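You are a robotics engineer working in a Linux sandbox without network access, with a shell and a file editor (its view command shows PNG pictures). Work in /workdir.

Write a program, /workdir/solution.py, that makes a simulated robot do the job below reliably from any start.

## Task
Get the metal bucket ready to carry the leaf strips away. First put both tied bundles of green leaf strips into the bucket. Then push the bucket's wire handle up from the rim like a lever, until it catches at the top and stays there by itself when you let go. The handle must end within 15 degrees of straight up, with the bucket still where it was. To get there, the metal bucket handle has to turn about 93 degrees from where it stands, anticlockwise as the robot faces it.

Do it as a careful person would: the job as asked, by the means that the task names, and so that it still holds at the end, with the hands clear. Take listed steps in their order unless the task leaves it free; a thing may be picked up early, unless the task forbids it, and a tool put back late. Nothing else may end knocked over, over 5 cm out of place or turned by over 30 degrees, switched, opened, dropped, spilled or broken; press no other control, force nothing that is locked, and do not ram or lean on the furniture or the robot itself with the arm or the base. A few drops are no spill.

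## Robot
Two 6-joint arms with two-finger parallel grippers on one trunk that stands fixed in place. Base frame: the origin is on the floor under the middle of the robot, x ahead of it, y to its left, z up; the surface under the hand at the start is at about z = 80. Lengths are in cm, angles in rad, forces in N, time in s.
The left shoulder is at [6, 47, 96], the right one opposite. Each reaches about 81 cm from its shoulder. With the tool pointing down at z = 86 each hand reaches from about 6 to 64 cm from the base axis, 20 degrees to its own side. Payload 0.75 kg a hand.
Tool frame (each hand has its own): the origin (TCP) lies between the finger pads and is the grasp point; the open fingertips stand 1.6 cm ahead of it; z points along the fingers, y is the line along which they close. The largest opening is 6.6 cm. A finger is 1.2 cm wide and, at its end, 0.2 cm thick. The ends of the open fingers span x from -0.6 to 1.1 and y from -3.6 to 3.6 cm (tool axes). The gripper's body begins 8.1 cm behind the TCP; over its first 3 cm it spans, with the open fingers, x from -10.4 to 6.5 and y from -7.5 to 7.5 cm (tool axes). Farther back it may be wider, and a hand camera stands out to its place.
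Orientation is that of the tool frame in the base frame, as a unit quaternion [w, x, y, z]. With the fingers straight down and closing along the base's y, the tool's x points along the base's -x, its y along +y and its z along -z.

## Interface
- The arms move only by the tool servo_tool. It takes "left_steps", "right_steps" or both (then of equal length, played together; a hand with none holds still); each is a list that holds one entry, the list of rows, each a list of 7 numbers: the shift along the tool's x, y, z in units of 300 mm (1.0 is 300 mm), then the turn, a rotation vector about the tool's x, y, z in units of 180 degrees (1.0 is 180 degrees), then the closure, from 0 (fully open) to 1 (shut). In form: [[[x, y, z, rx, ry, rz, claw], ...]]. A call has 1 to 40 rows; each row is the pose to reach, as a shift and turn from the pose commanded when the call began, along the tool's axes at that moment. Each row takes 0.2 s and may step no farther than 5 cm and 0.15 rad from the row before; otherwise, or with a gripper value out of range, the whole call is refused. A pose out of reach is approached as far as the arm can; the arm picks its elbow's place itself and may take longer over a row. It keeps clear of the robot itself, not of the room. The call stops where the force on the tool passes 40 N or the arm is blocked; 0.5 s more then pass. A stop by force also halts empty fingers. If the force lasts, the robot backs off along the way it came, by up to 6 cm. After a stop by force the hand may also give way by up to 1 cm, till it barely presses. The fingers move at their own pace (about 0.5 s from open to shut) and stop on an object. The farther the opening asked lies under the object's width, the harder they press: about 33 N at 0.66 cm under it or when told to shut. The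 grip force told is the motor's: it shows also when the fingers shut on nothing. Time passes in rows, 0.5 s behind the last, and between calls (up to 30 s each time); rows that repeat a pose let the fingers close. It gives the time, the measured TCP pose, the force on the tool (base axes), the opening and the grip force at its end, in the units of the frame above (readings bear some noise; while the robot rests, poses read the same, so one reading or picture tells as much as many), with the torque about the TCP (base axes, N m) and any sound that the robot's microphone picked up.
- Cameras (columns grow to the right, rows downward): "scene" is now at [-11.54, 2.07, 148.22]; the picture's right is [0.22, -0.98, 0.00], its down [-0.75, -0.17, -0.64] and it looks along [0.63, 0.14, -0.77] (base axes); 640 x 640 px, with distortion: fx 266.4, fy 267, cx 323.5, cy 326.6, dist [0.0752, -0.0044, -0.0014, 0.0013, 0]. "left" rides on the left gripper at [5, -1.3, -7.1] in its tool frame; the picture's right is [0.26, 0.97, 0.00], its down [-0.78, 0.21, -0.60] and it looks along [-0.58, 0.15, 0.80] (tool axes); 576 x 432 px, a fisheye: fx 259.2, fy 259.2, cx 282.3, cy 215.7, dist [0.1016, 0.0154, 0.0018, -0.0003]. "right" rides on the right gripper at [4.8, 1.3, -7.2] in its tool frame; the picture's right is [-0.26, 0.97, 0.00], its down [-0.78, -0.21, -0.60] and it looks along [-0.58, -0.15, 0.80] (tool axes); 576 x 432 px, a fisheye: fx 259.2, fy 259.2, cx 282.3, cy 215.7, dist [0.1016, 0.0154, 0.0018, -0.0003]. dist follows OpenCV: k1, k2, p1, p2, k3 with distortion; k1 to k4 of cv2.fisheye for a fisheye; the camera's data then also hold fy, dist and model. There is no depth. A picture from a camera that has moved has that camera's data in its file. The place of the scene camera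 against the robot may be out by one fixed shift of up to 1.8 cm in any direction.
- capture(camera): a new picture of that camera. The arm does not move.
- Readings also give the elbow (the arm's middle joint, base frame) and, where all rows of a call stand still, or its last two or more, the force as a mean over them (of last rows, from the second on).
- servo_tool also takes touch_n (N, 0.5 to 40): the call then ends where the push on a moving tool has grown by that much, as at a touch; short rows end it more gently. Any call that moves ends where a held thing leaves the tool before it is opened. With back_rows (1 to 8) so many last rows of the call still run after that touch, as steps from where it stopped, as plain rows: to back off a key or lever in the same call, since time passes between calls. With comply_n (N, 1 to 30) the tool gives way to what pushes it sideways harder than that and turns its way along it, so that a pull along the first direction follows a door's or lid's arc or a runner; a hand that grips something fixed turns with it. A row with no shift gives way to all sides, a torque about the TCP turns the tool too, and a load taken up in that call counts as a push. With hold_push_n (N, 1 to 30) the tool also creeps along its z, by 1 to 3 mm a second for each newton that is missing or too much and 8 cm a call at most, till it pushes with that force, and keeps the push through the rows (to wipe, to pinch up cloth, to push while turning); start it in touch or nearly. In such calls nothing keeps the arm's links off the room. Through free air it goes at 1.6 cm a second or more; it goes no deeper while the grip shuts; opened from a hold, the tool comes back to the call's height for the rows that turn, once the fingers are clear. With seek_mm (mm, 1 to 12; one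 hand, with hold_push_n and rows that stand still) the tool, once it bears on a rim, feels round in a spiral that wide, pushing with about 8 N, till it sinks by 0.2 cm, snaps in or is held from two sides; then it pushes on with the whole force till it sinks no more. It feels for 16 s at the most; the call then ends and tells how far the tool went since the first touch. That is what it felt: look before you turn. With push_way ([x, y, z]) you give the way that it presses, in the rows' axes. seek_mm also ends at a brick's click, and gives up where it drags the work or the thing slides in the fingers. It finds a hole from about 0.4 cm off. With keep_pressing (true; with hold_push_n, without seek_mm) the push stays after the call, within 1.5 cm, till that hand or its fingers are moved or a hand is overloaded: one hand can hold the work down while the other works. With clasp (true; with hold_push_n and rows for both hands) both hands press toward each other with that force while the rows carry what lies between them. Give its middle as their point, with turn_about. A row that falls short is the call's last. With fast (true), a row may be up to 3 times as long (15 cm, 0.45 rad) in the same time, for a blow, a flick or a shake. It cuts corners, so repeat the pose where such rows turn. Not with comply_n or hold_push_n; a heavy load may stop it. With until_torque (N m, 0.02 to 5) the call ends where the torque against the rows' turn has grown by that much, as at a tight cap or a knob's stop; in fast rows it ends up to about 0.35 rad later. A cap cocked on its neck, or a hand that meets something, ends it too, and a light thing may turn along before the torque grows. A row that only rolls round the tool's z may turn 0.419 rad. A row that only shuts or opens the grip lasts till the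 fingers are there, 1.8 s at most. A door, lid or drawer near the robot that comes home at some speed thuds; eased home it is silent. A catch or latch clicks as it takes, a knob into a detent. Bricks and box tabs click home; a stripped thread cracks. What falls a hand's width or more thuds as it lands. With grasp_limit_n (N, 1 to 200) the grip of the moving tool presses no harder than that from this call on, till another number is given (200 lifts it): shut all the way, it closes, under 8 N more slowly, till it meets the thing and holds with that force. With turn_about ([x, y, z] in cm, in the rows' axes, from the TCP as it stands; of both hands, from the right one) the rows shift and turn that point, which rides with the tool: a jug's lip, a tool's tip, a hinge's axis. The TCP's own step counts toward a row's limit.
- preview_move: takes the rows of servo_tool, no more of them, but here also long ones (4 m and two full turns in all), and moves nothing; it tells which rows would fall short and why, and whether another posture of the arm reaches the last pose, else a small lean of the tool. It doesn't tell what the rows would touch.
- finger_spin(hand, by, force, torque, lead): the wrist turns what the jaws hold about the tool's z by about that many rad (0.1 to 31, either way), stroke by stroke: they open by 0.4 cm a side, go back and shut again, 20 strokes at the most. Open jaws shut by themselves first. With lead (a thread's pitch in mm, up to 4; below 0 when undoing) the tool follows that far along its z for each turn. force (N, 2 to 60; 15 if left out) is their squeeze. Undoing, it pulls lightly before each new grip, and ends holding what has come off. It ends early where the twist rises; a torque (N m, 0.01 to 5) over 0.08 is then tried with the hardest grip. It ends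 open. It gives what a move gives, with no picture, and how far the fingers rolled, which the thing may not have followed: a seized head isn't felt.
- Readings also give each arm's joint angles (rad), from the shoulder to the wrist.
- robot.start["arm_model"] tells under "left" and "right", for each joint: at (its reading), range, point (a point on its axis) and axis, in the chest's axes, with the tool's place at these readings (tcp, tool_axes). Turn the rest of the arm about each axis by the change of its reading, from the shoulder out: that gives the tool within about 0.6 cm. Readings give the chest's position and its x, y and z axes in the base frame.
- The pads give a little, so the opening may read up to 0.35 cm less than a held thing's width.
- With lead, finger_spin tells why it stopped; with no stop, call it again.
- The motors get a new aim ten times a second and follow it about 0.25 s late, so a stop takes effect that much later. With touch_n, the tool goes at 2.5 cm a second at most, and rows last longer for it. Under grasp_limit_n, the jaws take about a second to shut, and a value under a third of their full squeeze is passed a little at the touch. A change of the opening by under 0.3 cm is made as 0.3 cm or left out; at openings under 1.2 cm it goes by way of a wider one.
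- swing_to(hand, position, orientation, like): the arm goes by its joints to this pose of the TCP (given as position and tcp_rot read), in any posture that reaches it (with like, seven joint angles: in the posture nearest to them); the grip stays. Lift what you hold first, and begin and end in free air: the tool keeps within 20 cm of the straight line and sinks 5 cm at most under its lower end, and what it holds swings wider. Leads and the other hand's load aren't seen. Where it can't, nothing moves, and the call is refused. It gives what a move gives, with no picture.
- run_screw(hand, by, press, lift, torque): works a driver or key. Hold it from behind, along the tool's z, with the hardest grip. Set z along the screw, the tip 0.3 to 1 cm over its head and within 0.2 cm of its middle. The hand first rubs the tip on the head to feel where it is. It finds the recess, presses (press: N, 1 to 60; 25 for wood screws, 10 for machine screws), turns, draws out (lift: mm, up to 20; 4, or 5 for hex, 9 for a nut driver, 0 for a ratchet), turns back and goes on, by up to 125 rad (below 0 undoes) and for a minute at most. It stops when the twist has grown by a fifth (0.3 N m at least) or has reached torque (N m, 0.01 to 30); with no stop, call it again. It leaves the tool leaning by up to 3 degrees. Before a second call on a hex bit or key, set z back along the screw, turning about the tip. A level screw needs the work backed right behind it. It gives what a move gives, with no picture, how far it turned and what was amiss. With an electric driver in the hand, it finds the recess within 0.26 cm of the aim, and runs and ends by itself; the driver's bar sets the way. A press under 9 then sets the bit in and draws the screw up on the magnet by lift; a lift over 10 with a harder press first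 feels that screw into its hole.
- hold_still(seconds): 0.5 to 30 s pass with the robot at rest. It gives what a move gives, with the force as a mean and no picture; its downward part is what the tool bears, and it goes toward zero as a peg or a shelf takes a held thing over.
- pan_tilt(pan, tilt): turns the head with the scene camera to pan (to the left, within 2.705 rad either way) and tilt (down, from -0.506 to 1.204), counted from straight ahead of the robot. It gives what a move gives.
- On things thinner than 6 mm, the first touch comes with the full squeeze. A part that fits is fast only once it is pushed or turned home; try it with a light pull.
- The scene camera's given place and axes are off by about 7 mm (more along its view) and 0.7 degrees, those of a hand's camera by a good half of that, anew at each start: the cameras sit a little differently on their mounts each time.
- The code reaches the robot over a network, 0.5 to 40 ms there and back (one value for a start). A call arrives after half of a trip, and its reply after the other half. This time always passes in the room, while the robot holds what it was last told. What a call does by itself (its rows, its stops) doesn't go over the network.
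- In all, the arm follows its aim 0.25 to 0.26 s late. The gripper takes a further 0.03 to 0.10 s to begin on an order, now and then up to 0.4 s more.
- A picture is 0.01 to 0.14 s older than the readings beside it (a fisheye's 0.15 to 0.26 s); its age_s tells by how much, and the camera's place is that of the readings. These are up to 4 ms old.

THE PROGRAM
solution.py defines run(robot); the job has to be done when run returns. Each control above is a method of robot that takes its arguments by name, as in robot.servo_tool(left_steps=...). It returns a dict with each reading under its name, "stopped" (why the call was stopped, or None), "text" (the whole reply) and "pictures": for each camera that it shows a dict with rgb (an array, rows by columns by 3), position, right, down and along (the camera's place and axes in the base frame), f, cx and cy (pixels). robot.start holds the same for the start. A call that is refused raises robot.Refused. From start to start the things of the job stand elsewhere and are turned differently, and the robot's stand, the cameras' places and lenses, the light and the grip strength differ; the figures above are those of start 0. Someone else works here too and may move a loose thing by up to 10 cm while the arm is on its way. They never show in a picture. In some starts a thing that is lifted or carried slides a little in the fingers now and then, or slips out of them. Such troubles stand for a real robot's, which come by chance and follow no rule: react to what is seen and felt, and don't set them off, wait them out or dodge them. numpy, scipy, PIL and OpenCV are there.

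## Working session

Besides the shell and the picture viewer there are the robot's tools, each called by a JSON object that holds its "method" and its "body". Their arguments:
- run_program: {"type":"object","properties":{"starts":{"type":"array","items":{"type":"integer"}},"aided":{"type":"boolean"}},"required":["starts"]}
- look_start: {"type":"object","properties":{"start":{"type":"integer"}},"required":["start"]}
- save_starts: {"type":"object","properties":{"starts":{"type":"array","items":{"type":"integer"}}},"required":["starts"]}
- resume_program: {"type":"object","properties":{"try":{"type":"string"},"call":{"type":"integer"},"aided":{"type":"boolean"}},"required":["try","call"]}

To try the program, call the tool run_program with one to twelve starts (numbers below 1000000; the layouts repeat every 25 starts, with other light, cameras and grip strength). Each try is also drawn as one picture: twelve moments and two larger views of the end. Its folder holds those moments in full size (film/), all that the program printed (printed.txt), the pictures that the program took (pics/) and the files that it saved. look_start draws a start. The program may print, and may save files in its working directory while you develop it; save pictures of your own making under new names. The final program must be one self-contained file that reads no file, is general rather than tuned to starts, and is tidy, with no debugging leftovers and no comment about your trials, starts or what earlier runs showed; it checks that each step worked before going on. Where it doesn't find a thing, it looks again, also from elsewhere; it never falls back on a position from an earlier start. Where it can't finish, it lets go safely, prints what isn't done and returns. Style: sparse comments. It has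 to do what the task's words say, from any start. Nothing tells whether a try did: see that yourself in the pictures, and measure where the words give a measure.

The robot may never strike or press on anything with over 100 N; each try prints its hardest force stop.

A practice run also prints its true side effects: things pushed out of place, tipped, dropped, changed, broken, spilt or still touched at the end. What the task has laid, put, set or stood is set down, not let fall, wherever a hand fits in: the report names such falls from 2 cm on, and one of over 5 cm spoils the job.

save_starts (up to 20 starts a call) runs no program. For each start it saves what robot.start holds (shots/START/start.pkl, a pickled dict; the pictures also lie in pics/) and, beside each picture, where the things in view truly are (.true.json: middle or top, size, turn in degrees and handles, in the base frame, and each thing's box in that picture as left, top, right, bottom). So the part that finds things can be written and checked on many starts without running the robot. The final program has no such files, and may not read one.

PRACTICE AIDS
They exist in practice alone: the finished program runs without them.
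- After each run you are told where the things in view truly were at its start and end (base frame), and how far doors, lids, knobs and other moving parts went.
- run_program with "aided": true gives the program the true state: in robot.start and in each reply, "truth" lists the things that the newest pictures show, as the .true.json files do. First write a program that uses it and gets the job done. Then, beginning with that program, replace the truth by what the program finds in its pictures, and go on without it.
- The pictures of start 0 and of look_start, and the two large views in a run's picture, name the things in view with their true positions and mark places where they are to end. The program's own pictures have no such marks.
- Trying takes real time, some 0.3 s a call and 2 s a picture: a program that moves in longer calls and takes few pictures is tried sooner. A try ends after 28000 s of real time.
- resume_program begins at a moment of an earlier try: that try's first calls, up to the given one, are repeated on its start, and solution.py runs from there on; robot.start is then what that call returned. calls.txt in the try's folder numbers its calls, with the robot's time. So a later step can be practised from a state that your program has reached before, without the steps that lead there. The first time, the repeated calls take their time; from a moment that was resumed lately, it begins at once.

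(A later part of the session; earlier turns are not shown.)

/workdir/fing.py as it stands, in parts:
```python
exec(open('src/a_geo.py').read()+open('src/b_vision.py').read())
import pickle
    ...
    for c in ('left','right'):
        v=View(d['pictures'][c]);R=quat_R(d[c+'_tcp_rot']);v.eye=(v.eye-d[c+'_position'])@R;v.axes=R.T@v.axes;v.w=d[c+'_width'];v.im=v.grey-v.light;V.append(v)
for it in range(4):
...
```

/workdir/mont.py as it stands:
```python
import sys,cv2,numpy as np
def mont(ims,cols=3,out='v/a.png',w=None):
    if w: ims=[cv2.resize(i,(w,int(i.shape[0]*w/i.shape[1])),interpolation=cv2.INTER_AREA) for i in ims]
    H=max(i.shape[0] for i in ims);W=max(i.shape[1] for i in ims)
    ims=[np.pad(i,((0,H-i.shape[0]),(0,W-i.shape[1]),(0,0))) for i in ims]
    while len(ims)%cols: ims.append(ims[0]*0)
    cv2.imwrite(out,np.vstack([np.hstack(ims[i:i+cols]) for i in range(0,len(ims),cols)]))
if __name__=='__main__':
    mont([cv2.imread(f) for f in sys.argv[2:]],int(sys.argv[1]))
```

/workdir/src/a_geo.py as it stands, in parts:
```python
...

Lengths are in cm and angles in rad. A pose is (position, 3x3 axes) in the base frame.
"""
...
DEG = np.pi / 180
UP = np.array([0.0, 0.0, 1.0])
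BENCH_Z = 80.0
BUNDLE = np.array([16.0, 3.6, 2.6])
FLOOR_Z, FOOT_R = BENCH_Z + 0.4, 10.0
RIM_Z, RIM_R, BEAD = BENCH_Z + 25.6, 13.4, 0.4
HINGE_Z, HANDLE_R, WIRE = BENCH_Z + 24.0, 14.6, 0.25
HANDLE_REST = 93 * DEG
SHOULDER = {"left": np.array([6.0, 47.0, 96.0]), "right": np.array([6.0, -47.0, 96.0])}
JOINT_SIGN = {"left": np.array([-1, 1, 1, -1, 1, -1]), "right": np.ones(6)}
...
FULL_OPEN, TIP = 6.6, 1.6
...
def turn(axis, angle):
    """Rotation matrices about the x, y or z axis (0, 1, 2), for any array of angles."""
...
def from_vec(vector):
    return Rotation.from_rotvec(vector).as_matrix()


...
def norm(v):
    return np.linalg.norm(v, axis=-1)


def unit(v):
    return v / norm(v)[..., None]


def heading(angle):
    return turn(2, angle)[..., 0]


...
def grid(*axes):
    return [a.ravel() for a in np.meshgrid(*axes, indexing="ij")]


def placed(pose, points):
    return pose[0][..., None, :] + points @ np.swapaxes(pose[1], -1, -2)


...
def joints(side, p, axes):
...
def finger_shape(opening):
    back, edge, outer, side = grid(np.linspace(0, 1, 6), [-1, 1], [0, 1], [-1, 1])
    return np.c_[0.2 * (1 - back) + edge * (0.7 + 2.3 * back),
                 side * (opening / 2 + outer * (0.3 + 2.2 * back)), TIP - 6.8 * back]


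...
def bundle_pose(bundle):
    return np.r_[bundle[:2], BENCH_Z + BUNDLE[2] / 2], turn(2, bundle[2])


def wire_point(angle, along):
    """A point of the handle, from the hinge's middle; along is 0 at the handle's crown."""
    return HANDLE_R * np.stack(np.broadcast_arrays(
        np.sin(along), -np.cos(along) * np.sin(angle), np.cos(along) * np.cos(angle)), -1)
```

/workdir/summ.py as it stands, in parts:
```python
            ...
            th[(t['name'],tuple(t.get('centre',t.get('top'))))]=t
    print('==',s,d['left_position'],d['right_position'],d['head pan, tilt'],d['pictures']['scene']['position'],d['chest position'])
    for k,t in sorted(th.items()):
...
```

View /workdir/v/a.png

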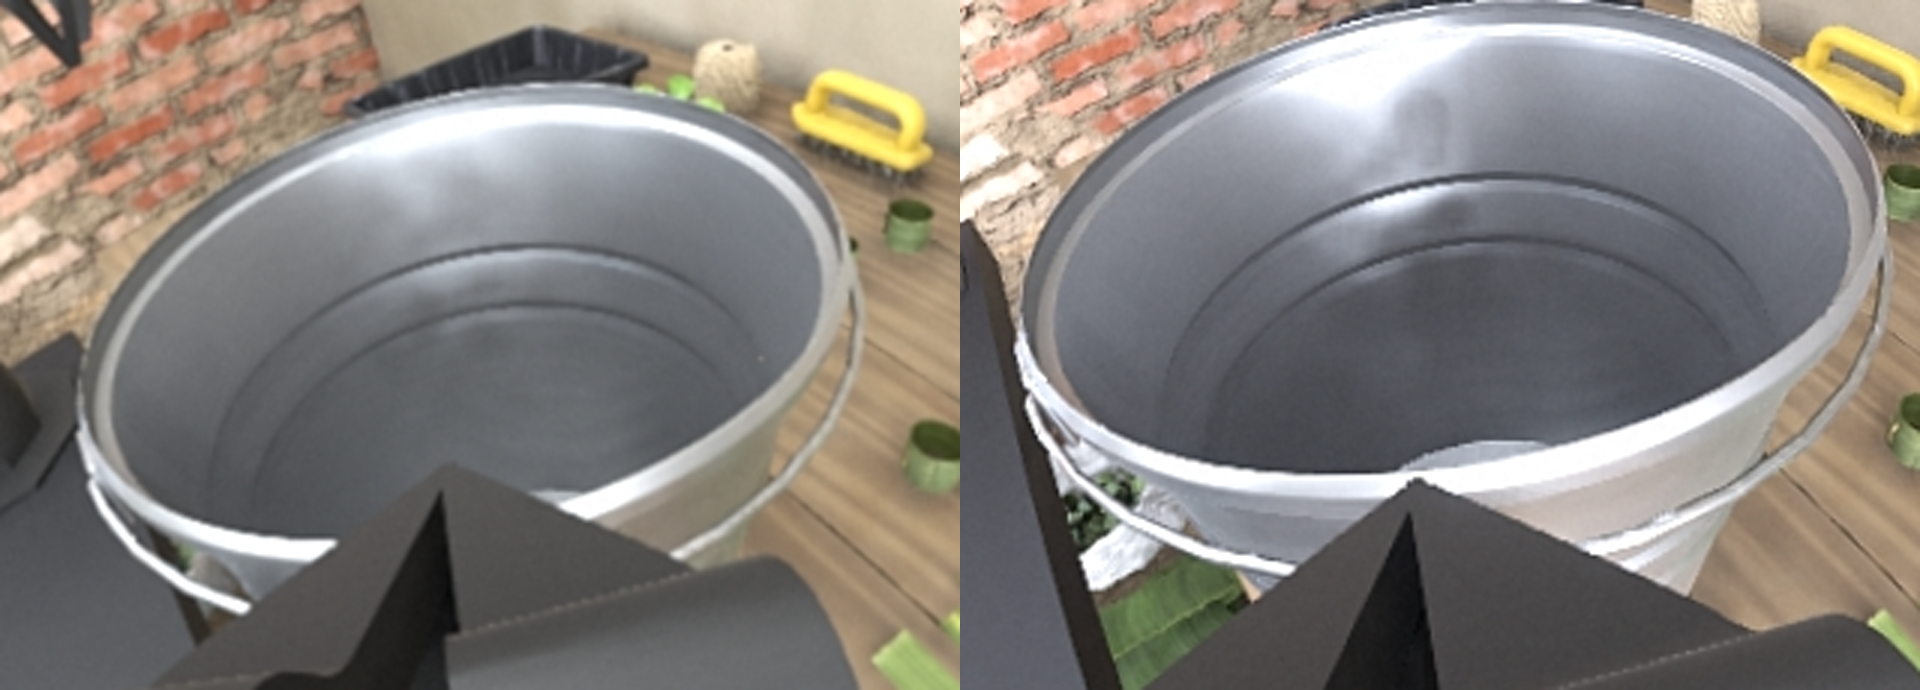

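```bash
cd /workdir && cat > jerr.py <<'E'
exec(open('src/a_geo.py').read())
import pickle,sys
np.set_printoptions(precision=1,suppress=True,linewidth=200,sign=' ',floatmode='fixed')
def quat_R(q): return Rotation.from_quat([q[1],q[2],q[3],q[0]]).as_matrix()
for f in sys.argv[1:]:
    L=pickle.load(open(f+'/log.pkl','rb'));prev={}
    for o in L:
        if 'cmd' in o:
            s,part=o['cmd'];Q=np.array([joints(s,*p) for p in part]);m=np.array(o[s+'_joint angles'])[[0,1,3,4,5,6]]*JOINT_SIGN[s]
            Q=np.vstack([prev.get(s,Q[0]),Q]);prev[s]=Q[-1]
            if s=='left':print(s[0],np.degrees(Q[-1]).round().astype(int),'last',np.degrees(Q[-1]-Q[max(-4,-len(Q))]),'err',np.degrees(m-Q[-1]))
E
python jerr.py runs/006_start16 runs/006_start14
```

```text
l [  4  20 105  -4  90  -6] last [ 1.1 11.7  4.2 -1.3 -5.5 -1.8] err [-0.1 -0.9 -0.4  0.0  0.5  0.4]
l [  4  28 107  -4  79  -5] last [ 0.0  3.6  0.7 -0.0 -4.3  0.3] err [-0.1 -0.5 -0.7 -0.0  0.5 -0.1]
l [  4  28 107  -4  79  -5] last [ 0.0  0.0  0.0  0.0  0.0  0.0] err [-0.1 -0.5 -0.7 -0.0  0.5 -0.2]
l [  4  21 105  -4  89  -6] last [ 0.0 -7.4 -2.0  0.1  9.3 -0.7] err [-0.1  1.8  0.1 -0.1 -0.1  0.0]
l [  1 -12 111   0  81 -10] last [ -1.7 -15.0   1.0   2.5  -3.3  -2.4] err [ 0.2  1.5 -0.5 -0.3  0.7  0.4]
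l [-56  25  28   0  77   0] last [ -6.6   8.9 -12.1  -2.2   2.1   2.9] err [-0.3 -0.1  0.6  0.8  0.4 -0.3]
l [-56  26  46   0  78   0] last [-0.0 -0.8  6.4  0.0 -3.2 -0.0] err [-0.4  2.3 -0.3  0.7  0.4  0.0]
l [-56  25  79   0  46   0] last [ 0.0  1.2  3.9 -0.0 -5.1  0.0] err [-0.2  0.6 -0.5  0.6  0.6  0.0]
l [-56  27  81   0  42   0] last [ 0.0  0.8  1.5  0.0 -2.3  0.0] err [-0.2 -0.7 -1.0  0.7  0.0 -0.4]
l [-56  27  81   0  42   0] last [ 0.0  0.0  0.0  0.0  0.0  0.0] err [-0.2  0.1 -0.4  1.1  0.4 -0.5]
l [-56  25  28   0  77   0] last [  0.0   3.9 -11.9  -0.0   5.6   0.0] err [-0.3  0.3 -0.0  0.7  0.3  0.1]
l [-16 -20  99   0 101   1] last [ 7.4 -8.4 13.3  0.0  4.4  0.2] err [-0.6  1.5 -0.5  0.2 -0.6 -0.2]
l [-19  43  64  -8 107 -13] last [-4.1 13.3 -5.8 -1.7 -0.3 -2.8] err [ 0.1  0.0 -0.2  0.4  0.5  0.1]
l [-19  49  67  -8  99 -12] last [ 0.0  2.6  0.8  0.1 -3.4  0.5] err [ 0.2 -1.4 -0.7  0.0  1.2  1.1]
l [-19  49  67  -8  99 -12] last [ 0.0  0.0  0.0  0.0  0.0  0.0] err [ 0.3 -0.2 -0.1  0.2  0.2 -0.0]
l [-19  43  65  -8 106 -13] last [ 0.0 -5.1 -2.5 -0.2  7.5 -1.1] err [ 0.3  2.6 -0.1  0.3 -0.2  0.1]
l [-23  13  81   0  86 -17] last [ -2.1 -13.9   5.9   4.4  -9.0  -2.3] err [ 0.3  2.3 -1.0 -0.1  0.8  0.2]
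l [-59  33  30   0  41   0] last [-6.6  6.8 -3.1  2.8 -3.8  5.8] err [-0.1  0.7 -0.9  0.4  0.8  0.1]
l [-59  47  24   0  49   0] last [  0.0   7.4 -10.9   0.0   8.5   0.0] err [-0.1  0.8 -0.5  0.4  0.8  0.3]
l [-59  55  30   0  55   0] last [-0.0  1.4 -0.5  0.0  6.6 -0.0] err [-0.1  0.9 -0.8  0.3  0.7  0.2]
l [-59  54  35   0  51   0] last [ 0.0 -0.3  3.3  0.0 -3.0 -0.0] err [-0.1  1.7 -1.4  0.4  0.9  0.2]
l [-59  54  35   0  51   0] last [ 0.0  0.0  0.0  0.0  0.0  0.0] err [-0.1  1.6 -1.4  0.7  1.3 -0.1]
l [-59  33  30   0  41   0] last [  0.0   4.6 -14.1   0.0   9.5  -0.0] err [-0.1  0.3  0.3  0.4  0.0  0.4]
l [-16 -20  99   0 101   1] last [ 6.2 -7.6  9.8  0.0  8.5  0.1] err [-0.4  1.2 -0.8  0.2 -0.2  0.0]
```

```bash
cd /workdir && cp src/b_vision.py src/b_vision_old.py && cat > src/b_vision.py <<'E'


# ---------------------------------------------------------------- pictures

GREEN, GREY, LIGHT = np.eye(3)


def sample(image, pixels):
    flat = pixels.reshape(-1, 2).astype(np.float32)
    padded = np.pad(flat, ((0, -len(flat) % 256), (0, 0))).reshape(-1, 256, 2)
    values = cv2.remap(image, padded, None, cv2.INTER_LINEAR).reshape((-1,) + image.shape[2:])
    return values[:len(flat)].reshape(pixels.shape[:-1] + image.shape[2:])


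class View:
    """A picture with its camera, and maps of how green, grey and light it is beside the bench."""

    def __init__(self, picture, wood=None, shift=0.0):
        self.lens = picture
        self.eye = np.asarray(picture["position"], float) + shift
        self.axes = Rotation.from_matrix(
            np.array([picture[k] for k in ("right", "down", "along")]).T).as_matrix()
        rgb = cv2.GaussianBlur(np.asarray(picture["rgb"], np.float32), (0, 0), 0.8)
        r, g, b = np.moveaxis(np.log(rgb + 10), -1, 0)
        self.shown = (rgb.max(-1) > 6).astype(np.float32)
        self.wood = self.bench_tint(g - r, b - g) if wood is None else wood
        u, v = g - r - self.wood[0], b - g - self.wood[1]
        self.maps = np.dstack([np.clip(np.minimum(2.4 * u - 1.7 * v, 4.5 * u), 0, 1),
                               np.clip(2.0 * u + 2.7 * v, 0, 1),
                               np.log(rgb.mean(-1) + 40)]).astype(np.float32)

    def bench_tint(self, u, v):
        pixels = self.project(np.stack(grid(range(32, 50), range(-60, 61), BENCH_Z), -1))
        pixels = pixels[sample(self.shown, pixels) > 0.5]
        u, v = sample(u, pixels), sample(v, pixels)
        brown = u < np.percentile(u, 15) + 0.06
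        return np.median(u[brown]), np.median(v[brown])

    def project(self, points):
        x, y, z = np.moveaxis((points - self.eye) @ self.axes, -1, 0)
        lens = self.lens
        k = lens.get("dist", np.zeros(5))
        if lens.get("model") == "fisheye":
            r = np.hypot(x, y) + 1e-9
            t = np.arctan2(r, z)
            scale = t * np.polyval([k[3], k[2], k[1], k[0], 1], t * t) / r
            x, y = x * scale, y * scale
        else:
            z = np.maximum(z, 0.4 * np.hypot(x, y))
            x, y = x / z, y / z
            r = x * x + y * y
            scale = np.polyval([k[4], k[1], k[0], 1], r)
            x, y = (x * scale + 2 * k[2] * x * y + k[3] * (r + 2 * x * x),
                    y * scale + 2 * k[3] * x * y + k[2] * (r + 2 * y * y))
        return np.stack([lens["f"] * x + lens["cx"], lens.get("fy", lens["f"]) * y + lens["cy"]], -1)

    def cover(self, points, margin=2):
        """Leave out what a convex body with these points hides."""
        hull = cv2.convexHull(np.rint(self.project(points)).astype(np.int32))
        cv2.fillConvexPoly(self.shown, hull, 0)
        cv2.polylines(self.shown, [hull], True, 0, 2 * margin)

    def across(self, pose, outline):
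        """Pixels of an outline, and its outward normals there."""
        pixels, ahead, beside = (self.project(placed(pose, outline[:, 0] + 0.02 * step))
                                 for step in (0, outline[:, 1], outline[:, 2]))
        normals = unit(ahead - pixels)[..., ::-1] * [-1, 1]
        return pixels, normals * np.sign(dot(normals, beside - pixels))[..., None]

    def contrast(self, pose, outline, width):
        pixels, normals = self.across(pose, outline)
        inner, outer = pixels - width * normals, pixels + width * normals
        fall = dot(sample(self.maps, inner) - sample(self.maps, outer), outline[:, 3])
        return (fall.clip(-0.8, 0.8) * sample(self.shown, inner) * sample(self.shown, outer)).mean(-1)

    def snap(self, outline_from, pose_of, start, mean, spread, reaches):
        """Pull a model's outline onto the picture's edges.

        Returns the model's parameters and the share of its visible outline that lies on an edge.
        """
        x, share = np.array(start, float), 0.0
        for reach in reaches:
            pose = pose_of(x)
            outline = outline_from((self.eye - pose[0]) @ pose[1])
            pixels, normals = self.across(pose, outline)
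            offsets = np.arange(-reach - 2, reach + 2.1, 0.5)
            probes = pixels[:, None] + offsets[:, None] * normals[:, None]
            values = dot(sample(self.maps, probes), outline[:, None, 3])
            shown = sample(self.shown, probes) > 0.99
            fall = sum(values[:, k:k - 8] - np.roll(values, k, 1)[:, 8:] for k in range(3)) / 3
            fall *= shown[:, :-8] & shown[:, 8:]
            offsets = offsets[4:-4]
            best = offsets[(fall * (1 - 0.4 * (offsets / reach) ** 2)).argmax(1)]
            found = (fall.max(1) > 0.15) & (abs(best) < reach)
            if found.sum() < 10:
                return x, 0.0
            targets = (pixels + best[:, None] * normals)[found]
            points, normals = outline[found, 0], normals[found]

            def misses(y):
                return dot(self.project(placed(pose_of(y), points)) - targets, normals)

            def residuals(y):
                miss = misses(y)
                return np.r_[miss / np.sqrt(1 + abs(miss) / (0.2 * reach)) / 3, (y - mean) / spread]

            x = least_squares(residuals, x, x_scale=spread, max_nfev=15).x
            share = (abs(misses(x)) < 0.6 * reach).sum() / max(shown.all(1).sum(), found.sum())
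            self.debug = (points, normals, targets, pose_of(x))  # DEV
        return x, share


# An outline holds, for each of its points: the point, the tangent, the outward direction
# and the mix of maps that falls in that direction.

def edge(points, tangents, outward, mix):
    return np.stack(np.broadcast_arrays(points, tangents, outward, mix), 1)


def straight(a, b, count, outward, mix):
    return edge(a + (b - a) * np.linspace(0.1, 0.9, count)[:, None], unit(b - a), outward, mix)


def ring(radius, z, count=90):
    return radius * heading(np.linspace(0, 2 * np.pi, count, endpoint=False)) + z * UP


def finger_outline(opening):
    corners = np.array([[1.42, 1.5, -3], [0.79, 0.27, 0], [0.79, 0, 0], [-0.15, 0, 0], [-1.26, 0.3, -3]])
    sides = [(0, 15, [1, 0, 0]), (2, 8, [0, 0, 1]), (3, 15, [-1, 0, 0])]
    fingers = [(corners + [0, opening / 2, TIP]) * [1, sign, 1] for sign in (1, -1)]
    return np.vstack([straight(c[i], c[i + 1], count, outward, GREY - LIGHT)
                      for c in fingers for i, count, outward in sides])


def bundle_outline(eye):
    half, parts = np.diag(BUNDLE / 2), []
    for k, a, b in itertools.product(range(3), (1, -1), (1, -1)):
        faces = np.array([a * half[k - 1], b * half[k - 2]])
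        if np.prod(dot(eye - faces, faces)) < 0:
            middle = faces.sum(0)
            parts.append(straight(middle - half[k], middle + half[k], int(BUNDLE[k] + 5),
                                  middle, GREEN))
    return np.vstack(parts)


def lip_outline(eye):
    radial = ring(1, 0)
    near = radial @ eye > RIM_R
    return edge(RIM_R * radial + RIM_Z * UP, np.cross(UP, radial), radial,
                np.where(near[:, None], -LIGHT, GREY))


def wire_outline(eye, angle):
    along = np.linspace(-70, 70, 41) * DEG
    points = HINGE_Z * UP + wire_point(angle, along)
    tangents = unit(wire_point(angle, along + np.pi / 2))
    side = unit(np.cross(points - eye, tangents))
    return np.vstack([edge(points + WIRE * s, tangents, s, 0.5 * (GREY + LIGHT))
                      for s in (side, -side)])
E
python - <<'E'
s=open('/workdir/src/a_geo.py').read()
s=s.replace('''def unit(v):''','''def dot(a, b):
    return (a * b).sum(-1)


def unit(v):''')
s=s.replace("RIM_Z, RIM_R, BEAD = BENCH_Z + 25.6, 13.4, 0.4","RIM_Z, RIM_R, BEAD = BENCH_Z + 26.0, 13.7, 0.4")
open('/workdir/src/a_geo.py','w').write(s)
E
cat > dev.py <<'E'
import pickle,json,sys,glob,time
from mont import mont
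import numpy as np
np.set_printoptions(precision=2,suppress=True,linewidth=220,sign=' ',floatmode='fixed')
def quat_R(q): return Rotation.from_quat([q[1],q[2],q[3],q[0]]).as_matrix()
def shot(n):
    d=pickle.load(open(f'shots/{n}/start.pkl','rb'));T={}
    for c in ('scene','left','right'):
        for t in json.load(open(f'shots/{n}/pics/000_{c}.true.json'))['things']: T[t['name'],tuple(t.get('centre',()))]=t
    d['truth']=list(T.values());return d
def named(o,n): return [t for t in o['truth'] if t['name'].endswith(n)]
def draw(v,k=2,pts=(),im=None):
    if im is None: im=cv2.resize(v.lens['rgb'][...,::-1],None,fx=k,fy=k,interpolation=cv2.INTER_CUBIC)
    if hasattr(v,'debug'):
        p,n,e,pose=v.debug
        for u in e: cv2.circle(im,tuple(((u+.5)*k).astype(int)),1,(0,255,0),-1)
        for u in v.project(placed(pose,p)): cv2.circle(im,tuple(((u+.5)*k).astype(int)),1,(0,0,255),-1)
    if len(pts):
        for u in v.project(np.array(pts)): cv2.circle(im,tuple(((u+.5)*k).astype(int)),1,(255,255,0),-1)
    return im
E
cat > t1.py <<'E'
exec(open('src/a_geo.py').read()+open('src/b_vision.py').read()+open('dev.py').read())
def mount(d,c):
    v=View(d['pictures'][c]);R=quat_R(d[c+'_tcp_rot']);p=np.array(d[c+'_position']);O=finger_outline(d[c+'_width'])
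    G=np.stack(grid(*[np.arange(-1.05,1.1,.15)]*3),-1);po=lambda x:(p-x@R.T,R)
    x,sh=v.snap(lambda e:O,po,G[v.contrast(po(G),O,3).argmax()],0,np.ones(3)*.5,(8,4,3))
    return x,sh,v.wood
if __name__=='__main__':
  E=[];ims=[]
  for n in range(25):
    d=shot(n);x,sh,w=mount(d,'left');R=quat_R(d['left_tcp_rot']);p=np.array(d['left_position'])
    v=View(d['pictures']['left'],w,R@x);B=[bundle_pose(np.r_[t['centre'][:2],t['yaw']*DEG]) for t in named(d,'bundle')]
    for s in (1,-1): F=finger_shape(6.6);v.cover(placed((p,R),F[F[:,1]*s>0]),4)
    def O(e):
        out=[]
        for b,M in B:
            o=bundle_outline((e-b)@M);o[:,:3]=o[:,:3]@M.T;o[:,0]+=b;out.append(o)
        return np.vstack(out)
    def po(y):
        M=np.swapaxes(from_vec(y[...,:3]),-1,-2);return p-np.einsum('...ij,...j',M,p+y[...,3:]),M
    G=np.stack(grid(*[np.arange(-7,7.1,1)*DEG]*3,0,0,0),-1)
    y,s2=v.snap(O,po,G[v.contrast(po(G),O(v.eye),5).argmax()],0,np.array([.1,.1,.1,.7,.7,.7]),(8,5,3,3))
    print(n,x,round(sh,2),'rot',np.degrees(y[:3]),'tcp',y[3:],round(s2,2));E.append(np.r_[np.degrees(y[:3]),y[3:]]);ims.append(draw(v)[:450,:800])
  print(np.median(E,0),np.std(E,0));mont(ims[:6],2)
E
python t1.py
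```

```text
0 [-0.13  0.24 -0.92] 0.86 rot [-1.63 -1.29 -0.12] tcp [-0.04  0.09  0.56] 0.88
1 [-0.42  0.18 -0.46] 0.95 rot [-0.23  3.08 -3.16] tcp [-0.16 -0.03  0.24] 1.0
2 [-0.64  0.74  0.29] 0.86 rot [-1.75 -0.65 -1.38] tcp [-0.05  0.04  0.40] 0.98
3 [ 0.21  0.00 -0.36] 0.87 rot [-0.26 -1.94  2.00] tcp [ 0.11  0.29  0.38] 0.95
4 [-0.41 -0.05 -0.03] 0.95 rot [-2.44  1.04 -3.50] tcp [-0.24  0.09  0.42] 0.96
5 [-0.38  0.10  0.06] 0.93 rot [-2.35 -2.48  0.94] tcp [-0.14  0.03  0.47] 1.0
6 [-0.20 -0.02 -0.58] 0.96 rot [-0.47  2.26  0.33] tcp [-0.09 -0.02  0.25] 0.96
7 [ 0.13  0.15  0.06] 0.83 rot [ 1.52  1.96 -3.14] tcp [-0.15  0.09  0.44] 0.93
8 [-0.28  0.35  0.23] 0.95 rot [ 2.01  0.94  0.60] tcp [-0.07  0.19  0.22] 1.0
9 [-0.05  0.08 -0.22] 0.89 rot [-0.68 -1.23  2.83] tcp [-0.23  0.14  0.36] 0.9
10 [-0.31  0.27  0.01] 0.96 rot [-0.75  0.99 -0.08] tcp [-0.07  0.04  0.24] 0.91
11 [-0.04  0.11 -0.04] 0.96 rot [ 3.94 -0.44 -3.66] tcp [-0.17  0.20  0.41] 0.97
12 [ 0.15  0.13 -0.15] 0.95 rot [ 2.20  0.12  0.98] tcp [-0.04  0.13  0.13] 0.96
13 [-0.06  0.15 -0.10] 0.91 rot [-0.10 -2.31  1.94] tcp [-0.08  0.07  0.38] 0.88
14 [-0.19 -0.30  0.02] 0.97 rot [ 2.10  2.43 -1.06] tcp [-0.12  0.09  0.14] 0.89
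15 [-0.13 -0.04  0.12] 0.92 rot [-0.54  0.18 -0.70] tcp [-0.03  0.11  0.26] 0.9
16 [ 0.17  0.18 -0.16] 0.88 rot [ 3.12  0.40  0.18] tcp [-0.05  0.13  0.31] 0.86
17 [ 0.15 -0.00 -0.54] 0.83 rot [-0.07  0.69 -5.09] tcp [-0.05  0.12  0.31] 0.99
18 [-0.26 -0.07  0.12] 0.95 rot [-0.69 -0.21 -1.18] tcp [-0.02  0.11  0.19] 0.99
19 [-0.55  0.03  0.34] 0.95 rot [ 4.26  0.70  0.39] tcp [-0.01  0.41  0.36] 0.97
20 [ 0.21 -0.17  0.34] 0.88 rot [-4.83 -1.97  1.75] tcp [-0.05 -0.08  0.21] 0.78
21 [-0.34  0.12  0.27] 0.96 rot [-0.69 -1.37 -1.97] tcp [ 0.04  0.13  0.33] 1.0
22 [ 0.38  0.10 -0.27] 0.89 rot [ 4.27 -2.44 -1.32] tcp [ 0.17  0.23  0.38] 1.0
23 [ 0.00  0.00  0.00] 0.96 rot [ 3.44 -2.65  3.02] tcp [ 0.01  0.16  0.43] 0.81
24 [-0.26 -0.03  0.20] 0.96 rot [ 4.73  0.85 -0.20] tcp [-0.10  0.10  0.44] 0.99
[-0.23  0.12 -0.12 -0.05  0.11  0.36] [ 2.42  1.63  2.07  0.09  0.10  0.11]
```

```bash
cd /workdir && cat > t2.py <<'E'
__name__='x';exec(open('t1.py').read())
ims=[]
for f in ('runs/006_start16','runs/006_start14'):
    L=pickle.load(open(f+'/log.pkl','rb'));d=L[0];M={c:mount(d,c) for c in ('left','right')};last=d;print(f)
    for i,o in enumerate(L):
        if 'left_position' in o: last=o
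        for c in ('left','right'):
            if c not in o.get('pictures',{}) or (c,i) not in [('left',k) for k in (0,2,5,16,28)]+[('right',31)]: continue
            x,sh,w=M[c];R=quat_R(last[c+'_tcp_rot']);p=np.array(last[c+'_position'])
            v=View(o['pictures'][c],w,R@x);B=[bundle_pose(np.r_[t['centre'][:2],t['yaw']*DEG]) for t in named(o,'bundle') if t['centre'][2]<81.5]
            for s in (1,-1): F=finger_shape(last[c+'_width']);v.cover(placed((p,R),F[F[:,1]*s>=0]),4)
            C=np.r_[named(d,'bucket')[0]['centre'][:2],0]
            def O(e):
                out=[]
                if i in (16,31):
                    a=lip_outline(e-C)
                    if i==31: a=np.vstack([a,wire_outline(e-C,HANDLE_REST)])
                    a[:,0]+=C;return a
                for b,M in B:
                    o=bundle_outline((e-b)@M);o[:,:3]=o[:,:3]@M.T;o[:,0]+=b;out.append(o)
                return np.vstack(out)
            def po(y):
                M=np.swapaxes(from_vec(y[...,:3]),-1,-2);return p-np.einsum('...ij,...j',M,p+y[...,3:]),M
            G=np.stack(grid(*[np.arange(-7,7.1,1)*DEG]*3,0,0,0),-1)
            y,s2=v.snap(O,po,G[v.contrast(po(G),O(v.eye),5).argmax()],0,np.array([.1,.1,.1,2,2,2]),(20,12,8,5,3,3) if i in (2,5) else (8,5,3,3))
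            print(i,c,'rot',np.degrees(y[:3]),'in tool',np.degrees(y[:3])@R,'tcp',y[3:],'if wrist',np.cross(y[:3],R[:,2]*20),round(s2,2))
            if i in (2,16,31): ims.append(draw(v,pts=placed(po(y),O(v.eye)[:,0]) if 0 else ())[:560,:1152] if i==16 else draw(v,3)[:560,330:1400])
mont(ims,2,w=950)
E
python t2.py
```

```text
runs/006_start16
0 left rot [ 3.26  0.18  0.15] in tool [-3.26  0.17 -0.16] tcp [-0.17  0.06  0.42] if wrist [-0.06  1.14  0.00] 0.85
2 left rot [ 3.77  1.63 -2.68] in tool [-4.82  0.92 -0.04] tcp [ 0.39  0.11  0.88] if wrist [-0.57  1.60  0.17] 0.93
5 left rot [-0.09  2.41 -1.99] in tool [-1.43  2.39  1.43] tcp [ 0.00  0.22  0.85] if wrist [-0.77  0.36  0.47] 0.82
16 left rot [ 1.15 -1.91 -0.30] in tool [-1.84 -0.12  1.30] tcp [ 0.41  0.21  0.26] if wrist [ 0.55  0.33  0.03] 0.56
28 left rot [ 2.31 -0.85  0.36] in tool [-2.46 -0.12 -0.38] tcp [ 0.25  0.76  1.04] if wrist [ 0.30  0.81  0.00] 0.91
31 right rot [ 0.49 -1.77 -0.47] in tool [-0.95  1.18 -1.13] tcp [-0.10 -0.48  0.73] if wrist [ 0.36 -0.00  0.39] 0.73
runs/006_start14
0 left rot [ 2.64  1.69 -1.02] in tool [-2.64  1.69  1.01] tcp [-0.66  0.05  0.77] if wrist [-0.59  0.92  0.01] 0.97
2 left rot [ 3.50  0.72 -2.99] in tool [-4.51  1.07  0.50] tcp [ 0.17  0.18  1.44] if wrist [-0.14  1.60  0.23] 0.78
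5 left rot [ 0.24  2.16 -4.98] in tool [-2.75  2.25  4.11] tcp [ 0.02  0.45  1.35] if wrist [-0.53  1.04  0.42] 0.79
16 left rot [ 3.71 -1.00 -0.13] in tool [-1.29  2.68  2.43] tcp [ 0.09  0.42 -1.14] if wrist [ 0.15  0.65 -0.80] 0.92
28 left rot [ 3.02  0.05 -2.56] in tool [-2.88  0.95  2.55] tcp [ 0.08  0.14  0.60] if wrist [-0.01  1.06  0.00] 0.96
31 right rot [-4.28 -2.62  1.89] in tool [ 0.31 -2.80 -4.57] tcp [-0.55  0.23 -1.14] if wrist [-0.24 -0.27 -0.91] 0.71
```

View /workdir/v/a.png

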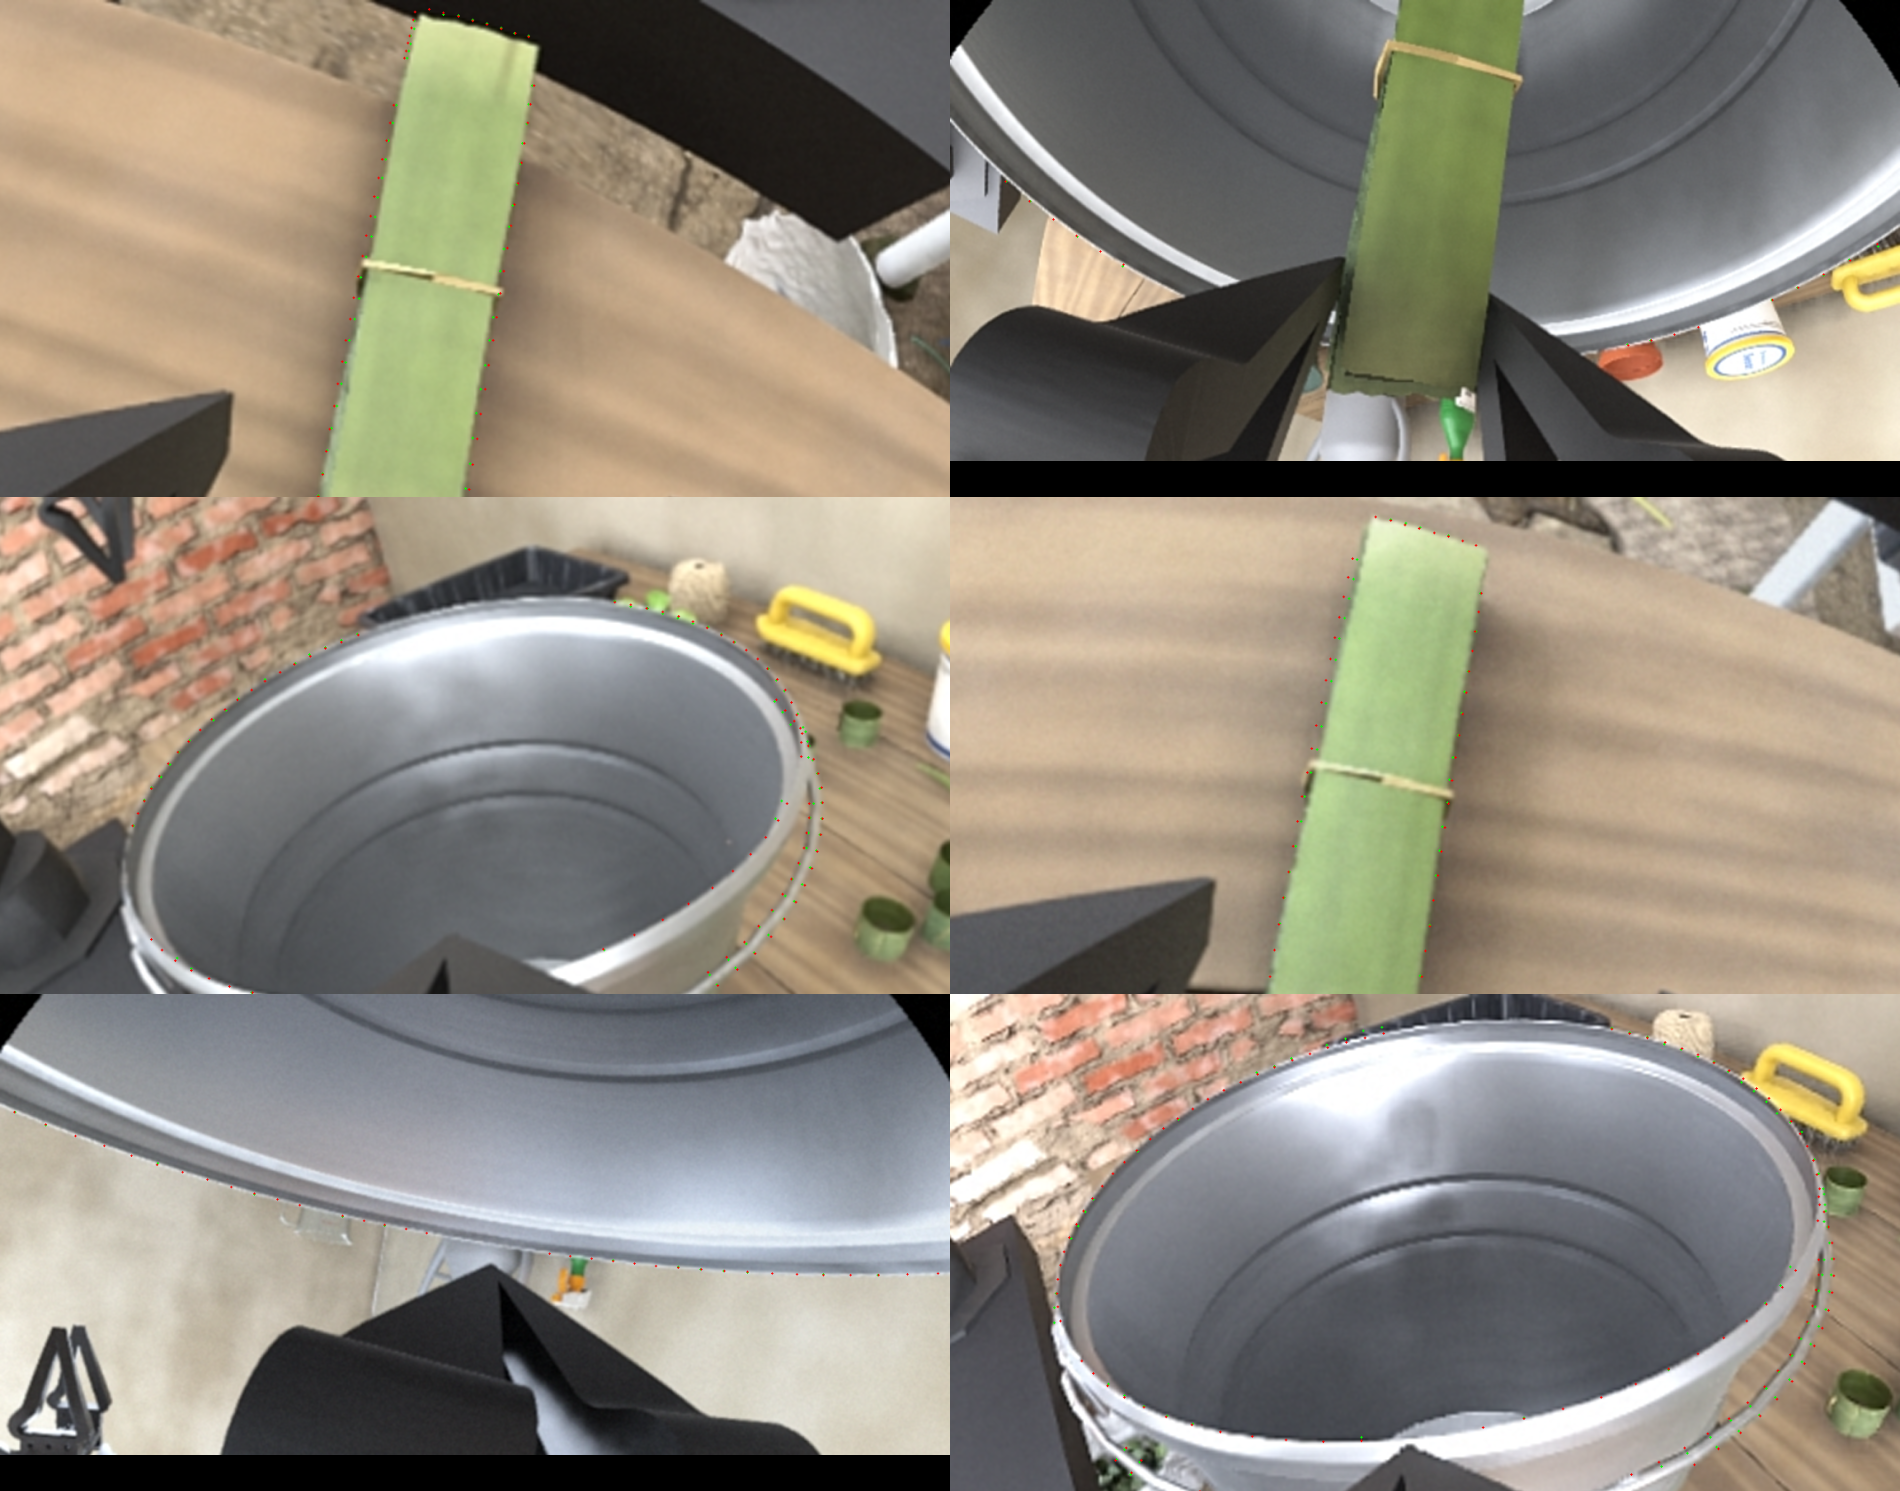

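```bash
cd /workdir
cat > src/c_find.py <<'E'


# ---------------------------------------------------------------- finding things

CELL = 0.5
CELLS = np.stack(np.meshgrid(np.arange(10, 85, CELL), np.arange(-45, 95, CELL), indexing="ij"), -1)


def from_above(view, z):
    """The view's green, grey and light maps and what it shows, on the level z."""
    pixels = view.project(np.dstack([CELLS, np.full(CELLS.shape[:2], z)]))
    return *np.moveaxis(sample(view.maps, pixels), -1, 0), sample(view.shown, pixels)


def bucket_shape(centre):
    return np.vstack([ring(FOOT_R, BENCH_Z), ring(RIM_R + 0.3, RIM_Z)]) + np.r_[centre, 0]


def find_bucket(view):
    """The bucket's x and y and how much higher than the bench it seems to stand, or None."""
    _, grey, _, shown = from_above(view, RIM_Z)
    x, y = np.mgrid[-36:37, -36:37] * CELL
    r = np.hypot(x, y)
    inner, outer = (r < RIM_R - 0.5) & (r > RIM_R - 5), (r > RIM_R + 0.5) & (r < RIM_R + 4) & (x > -6)
    score = cv2.filter2D(grey * shown, -1, inner / inner.sum() - outer / outer.sum())
    if score.max() < 0.3:
        return None
    guess = np.r_[CELLS.reshape(-1, 2)[score.argmax()], 0]
    tries = guess + np.stack(grid(*[np.arange(-3, 3.1, 0.25)] * 2, 0), -1)
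    guess = tries[view.contrast((tries, np.eye(3)), lip_outline(view.eye - guess), 2).argmax()]
    place, share = view.snap(lip_outline, lambda x: (x, np.eye(3)), guess, guess,
                             np.array([9, 9, 1.0]), (4, 3, 2))
    view.info = (score.max(), share)  # DEV
    return place if share > 0.45 else None


def find_bundles(view, allowed):
    """x, y and heading of the bundles lying in the allowed cells, the clearest first."""
    green, grey, _, shown = from_above(view, BENCH_Z + 0.7 * BUNDLE[2])
    offsets = np.stack(np.mgrid[-24:25, -24:25] * CELL, -1)
    yaws, scores = np.arange(-90, 90, 7.5) * DEG, []
    for yaw in yaws:
        out = (abs(offsets @ turn(2, yaw)[:2, :2]) - BUNDLE[:2] / 2).max(-1)
        inner, outer = (m / m.sum() for m in (out < -0.2, (out > 1.2) & (out < 3)))
        seen = [cv2.filter2D(shown, -1, m) for m in (inner, outer)]
        scores.append(cv2.filter2D(green * shown, -1, inner) / np.maximum(seen[0], 0.6)
                      - cv2.filter2D((green + 0.5 * grey) * shown, -1, outer) / np.maximum(seen[1], 0.3)
                      + 0.1 * (seen[0] - 1))
    score, which = np.max(scores, 0) * allowed, np.argmax(scores, 0)
    bundles = []
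    view.info = []  # DEV
    while score.max() > 0.2:
        cell = np.unravel_index(score.argmax(), score.shape)
        view.info.append(score.max())  # DEV
        bundles.append(np.r_[CELLS[cell], yaws[which[cell]]])
        local = abs((CELLS - CELLS[cell]) @ turn(2, bundles[-1][2])[:2, :2])
        score[(local[..., 0] < 13) & (local[..., 1] < 3.4)] = 0
    return bundles
E
cat > t3.py <<'E'
exec(''.join(open(f).read() for f in ('src/a_geo.py','src/b_vision.py','src/c_find.py','dev.py')))
ims=[]
for n in range(25):
    d=shot(n);t0=time.time();v=View(d['pictures']['scene']);c=find_bucket(v);C=np.r_[named(d,'bucket')[0]['centre'][:2],0]
    s=f'{n:2d} {c-C} {np.array(v.info)}'
    v=View(d['pictures']['scene'],v.wood,C-c);v.cover(bucket_shape(C[:2]))
    B=find_bundles(v,norm(CELLS-SHOULDER['left'][:2])<68);T=np.array([np.r_[t['centre'][:2],t['yaw']*DEG] for t in named(d,'bundle')])
    for b in B[:2]:
        e=b-T[norm(T[:,:2]-b[:2]).argmin()];e[2]=(e[2]/DEG+90)%180-90;s+=f' {e}'
    print(s,np.array(v.info[:4]),round(time.time()-t0,1))
    px=v.project(np.dstack([CELLS,np.full(CELLS.shape[:2],80.)]));im=sample(v.lens['rgb'],px)[...,::-1]
    g,gr,li,sh=from_above(v,80);ims+=[im[::-1,::-1],(np.dstack([gr,g,np.clip(np.median(li[50:80])-li,0,1)])*255).astype(np.uint8)[::-1,::-1]]
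mont(ims,6)
E
python t3.py
```

```text
 0 [ 2.10 -0.68  0.35] [ 0.85  0.57] [-1.60  0.90  1.50] [-1.60  0.20 -0.50] [ 0.92  0.80  0.42  0.40] 0.7
 1 [ 0.53  0.16  0.10] [ 0.83  0.93] [ 0.00 -0.20  4.00] [-0.10 -0.10 -2.50] [ 0.93  0.76  0.42  0.40] 0.6
 2 [-1.21  1.72 -0.17] [ 0.83  0.90] [-0.70  0.40  0.00] [-0.60  0.40  1.50] [ 0.90  0.73  0.49  0.40] 0.6
 3 [ 0.22  1.31 -0.00] [ 0.79  0.92] [-0.60  0.00  0.00] [-0.50  0.20  0.50] [ 0.93  0.83  0.45  0.45] 0.6
 4 [ 2.77  1.40  0.68] [ 0.83  0.94] [-0.80  0.50  2.00] [-1.30  0.30  2.50] [ 0.90  0.82  0.42  0.36] 0.6
 5 [ 1.87  0.07 -0.71] [ 0.70  0.87] [-0.30 -0.40  1.50] [-0.80 -0.30  0.50] [ 0.91  0.82  0.34  0.26] 0.5
 6 [-0.02  2.02 -0.08] [ 0.78  0.91] [-1.30  0.40  5.00] [-1.10  0.10 -0.50] [ 0.91  0.83  0.45  0.37] 0.7
 7 [-0.77  0.19  0.68] [ 0.76  0.97] [-0.80  0.40  2.50] [-0.80  0.30 -0.50] [ 0.94  0.85  0.43  0.41] 0.6
 8 [ 0.84 -1.32  0.82] [ 0.81  0.89] [-0.60  0.80  0.00] [-0.50  0.00  0.00] [ 0.84  0.78  0.43  0.36] 0.5
 9 [-0.76  0.35  0.46] [ 0.82  0.96] [-0.90  0.70 -1.50] [-0.90  0.40 -0.50] [ 0.89  0.86  0.42  0.34] 0.5
10 [ 1.73  1.00 -0.81] [ 0.75  0.87] [-1.60 -0.70 -3.00] [-1.60 -0.50 -2.00] [ 0.91  0.78  0.43  0.42] 0.5
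11 [ 0.48  0.62  0.50] [ 0.74  0.90] [-0.50  0.70 -3.00] [-0.70  0.10  1.00] [ 0.90  0.82  0.32  0.28] 0.6
12 [ 1.13  1.67  0.95] [ 0.82  0.93] [-0.70  0.70  1.00] [-0.70  0.50 -2.50] [ 0.92  0.81  0.42  0.34] 0.6
13 [ 0.88 -0.35 -0.05] [ 0.80  0.88] [ 0.40  0.90 -3.00] [-0.30  0.20 -0.50] [ 0.89  0.82  0.44  0.38] 0.6
14 [ 1.06 -0.78  0.40] [ 0.81  0.87] [-0.80 -0.10  6.00] [-0.90 -0.10  1.50] [ 0.92  0.81  0.42  0.36] 0.6
15 [ 1.76 -0.88  0.55] [ 0.79  0.87] [ 0.20  0.50 -2.50] [ 0.10  0.40  3.00] [ 0.91  0.75  0.45  0.37] 0.6
16 [-4.16 -0.76  0.23] [ 0.74  0.61] [ 2.10 -0.70  4.00] [ 0.90 -0.40  2.50] [ 0.90  0.80  0.41  0.36] 0.6
17 [ 0.55  0.90  0.05] [ 0.69  0.92] [ 0.00  0.10 -0.50] [-0.40 -0.20  2.00] [ 0.86  0.74  0.49  0.46] 0.7
18 [-0.49  0.29  0.81] [ 0.82  0.87] [-0.40  0.10  2.00] [-0.80  0.20 -1.00] [ 0.89  0.82  0.41  0.35] 0.7
19 [ 1.43 -0.96  0.00] [ 0.78  0.92] [-1.40 -0.50 -2.50] [-1.80 -0.30  1.50] [ 0.86  0.86  0.41  0.41] 0.6
20 [ 0.13 -1.70  1.14] [ 0.84  0.90] [-0.50  0.20  2.50] [-0.70  0.20  3.00] [ 0.92  0.83  0.38  0.33] 0.5
21 [ 1.64 -0.31  0.04] [ 0.79  0.91] [-1.20 -0.10  0.50] [-0.90 -0.10  2.00] [ 0.86  0.77  0.41  0.36] 0.6
22 [-0.45 -0.32  0.99] [ 0.86  0.90] [-0.50 -0.10  1.00] [-0.70  0.00  0.00] [ 0.91  0.77  0.45  0.40] 0.5
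23 [ 1.04 -0.58  0.58] [ 0.79  0.88] [-0.40 -0.10  3.50] [-0.50  0.10  3.50] [ 0.92  0.79  0.45  0.40] 0.6
24 [ 1.88 -0.69  1.07] [ 0.76  0.84] [-1.00 -0.20 -3.00] [-0.80 -0.50  4.50] [ 0.91  0.85  0.30  0.26] 0.6
```

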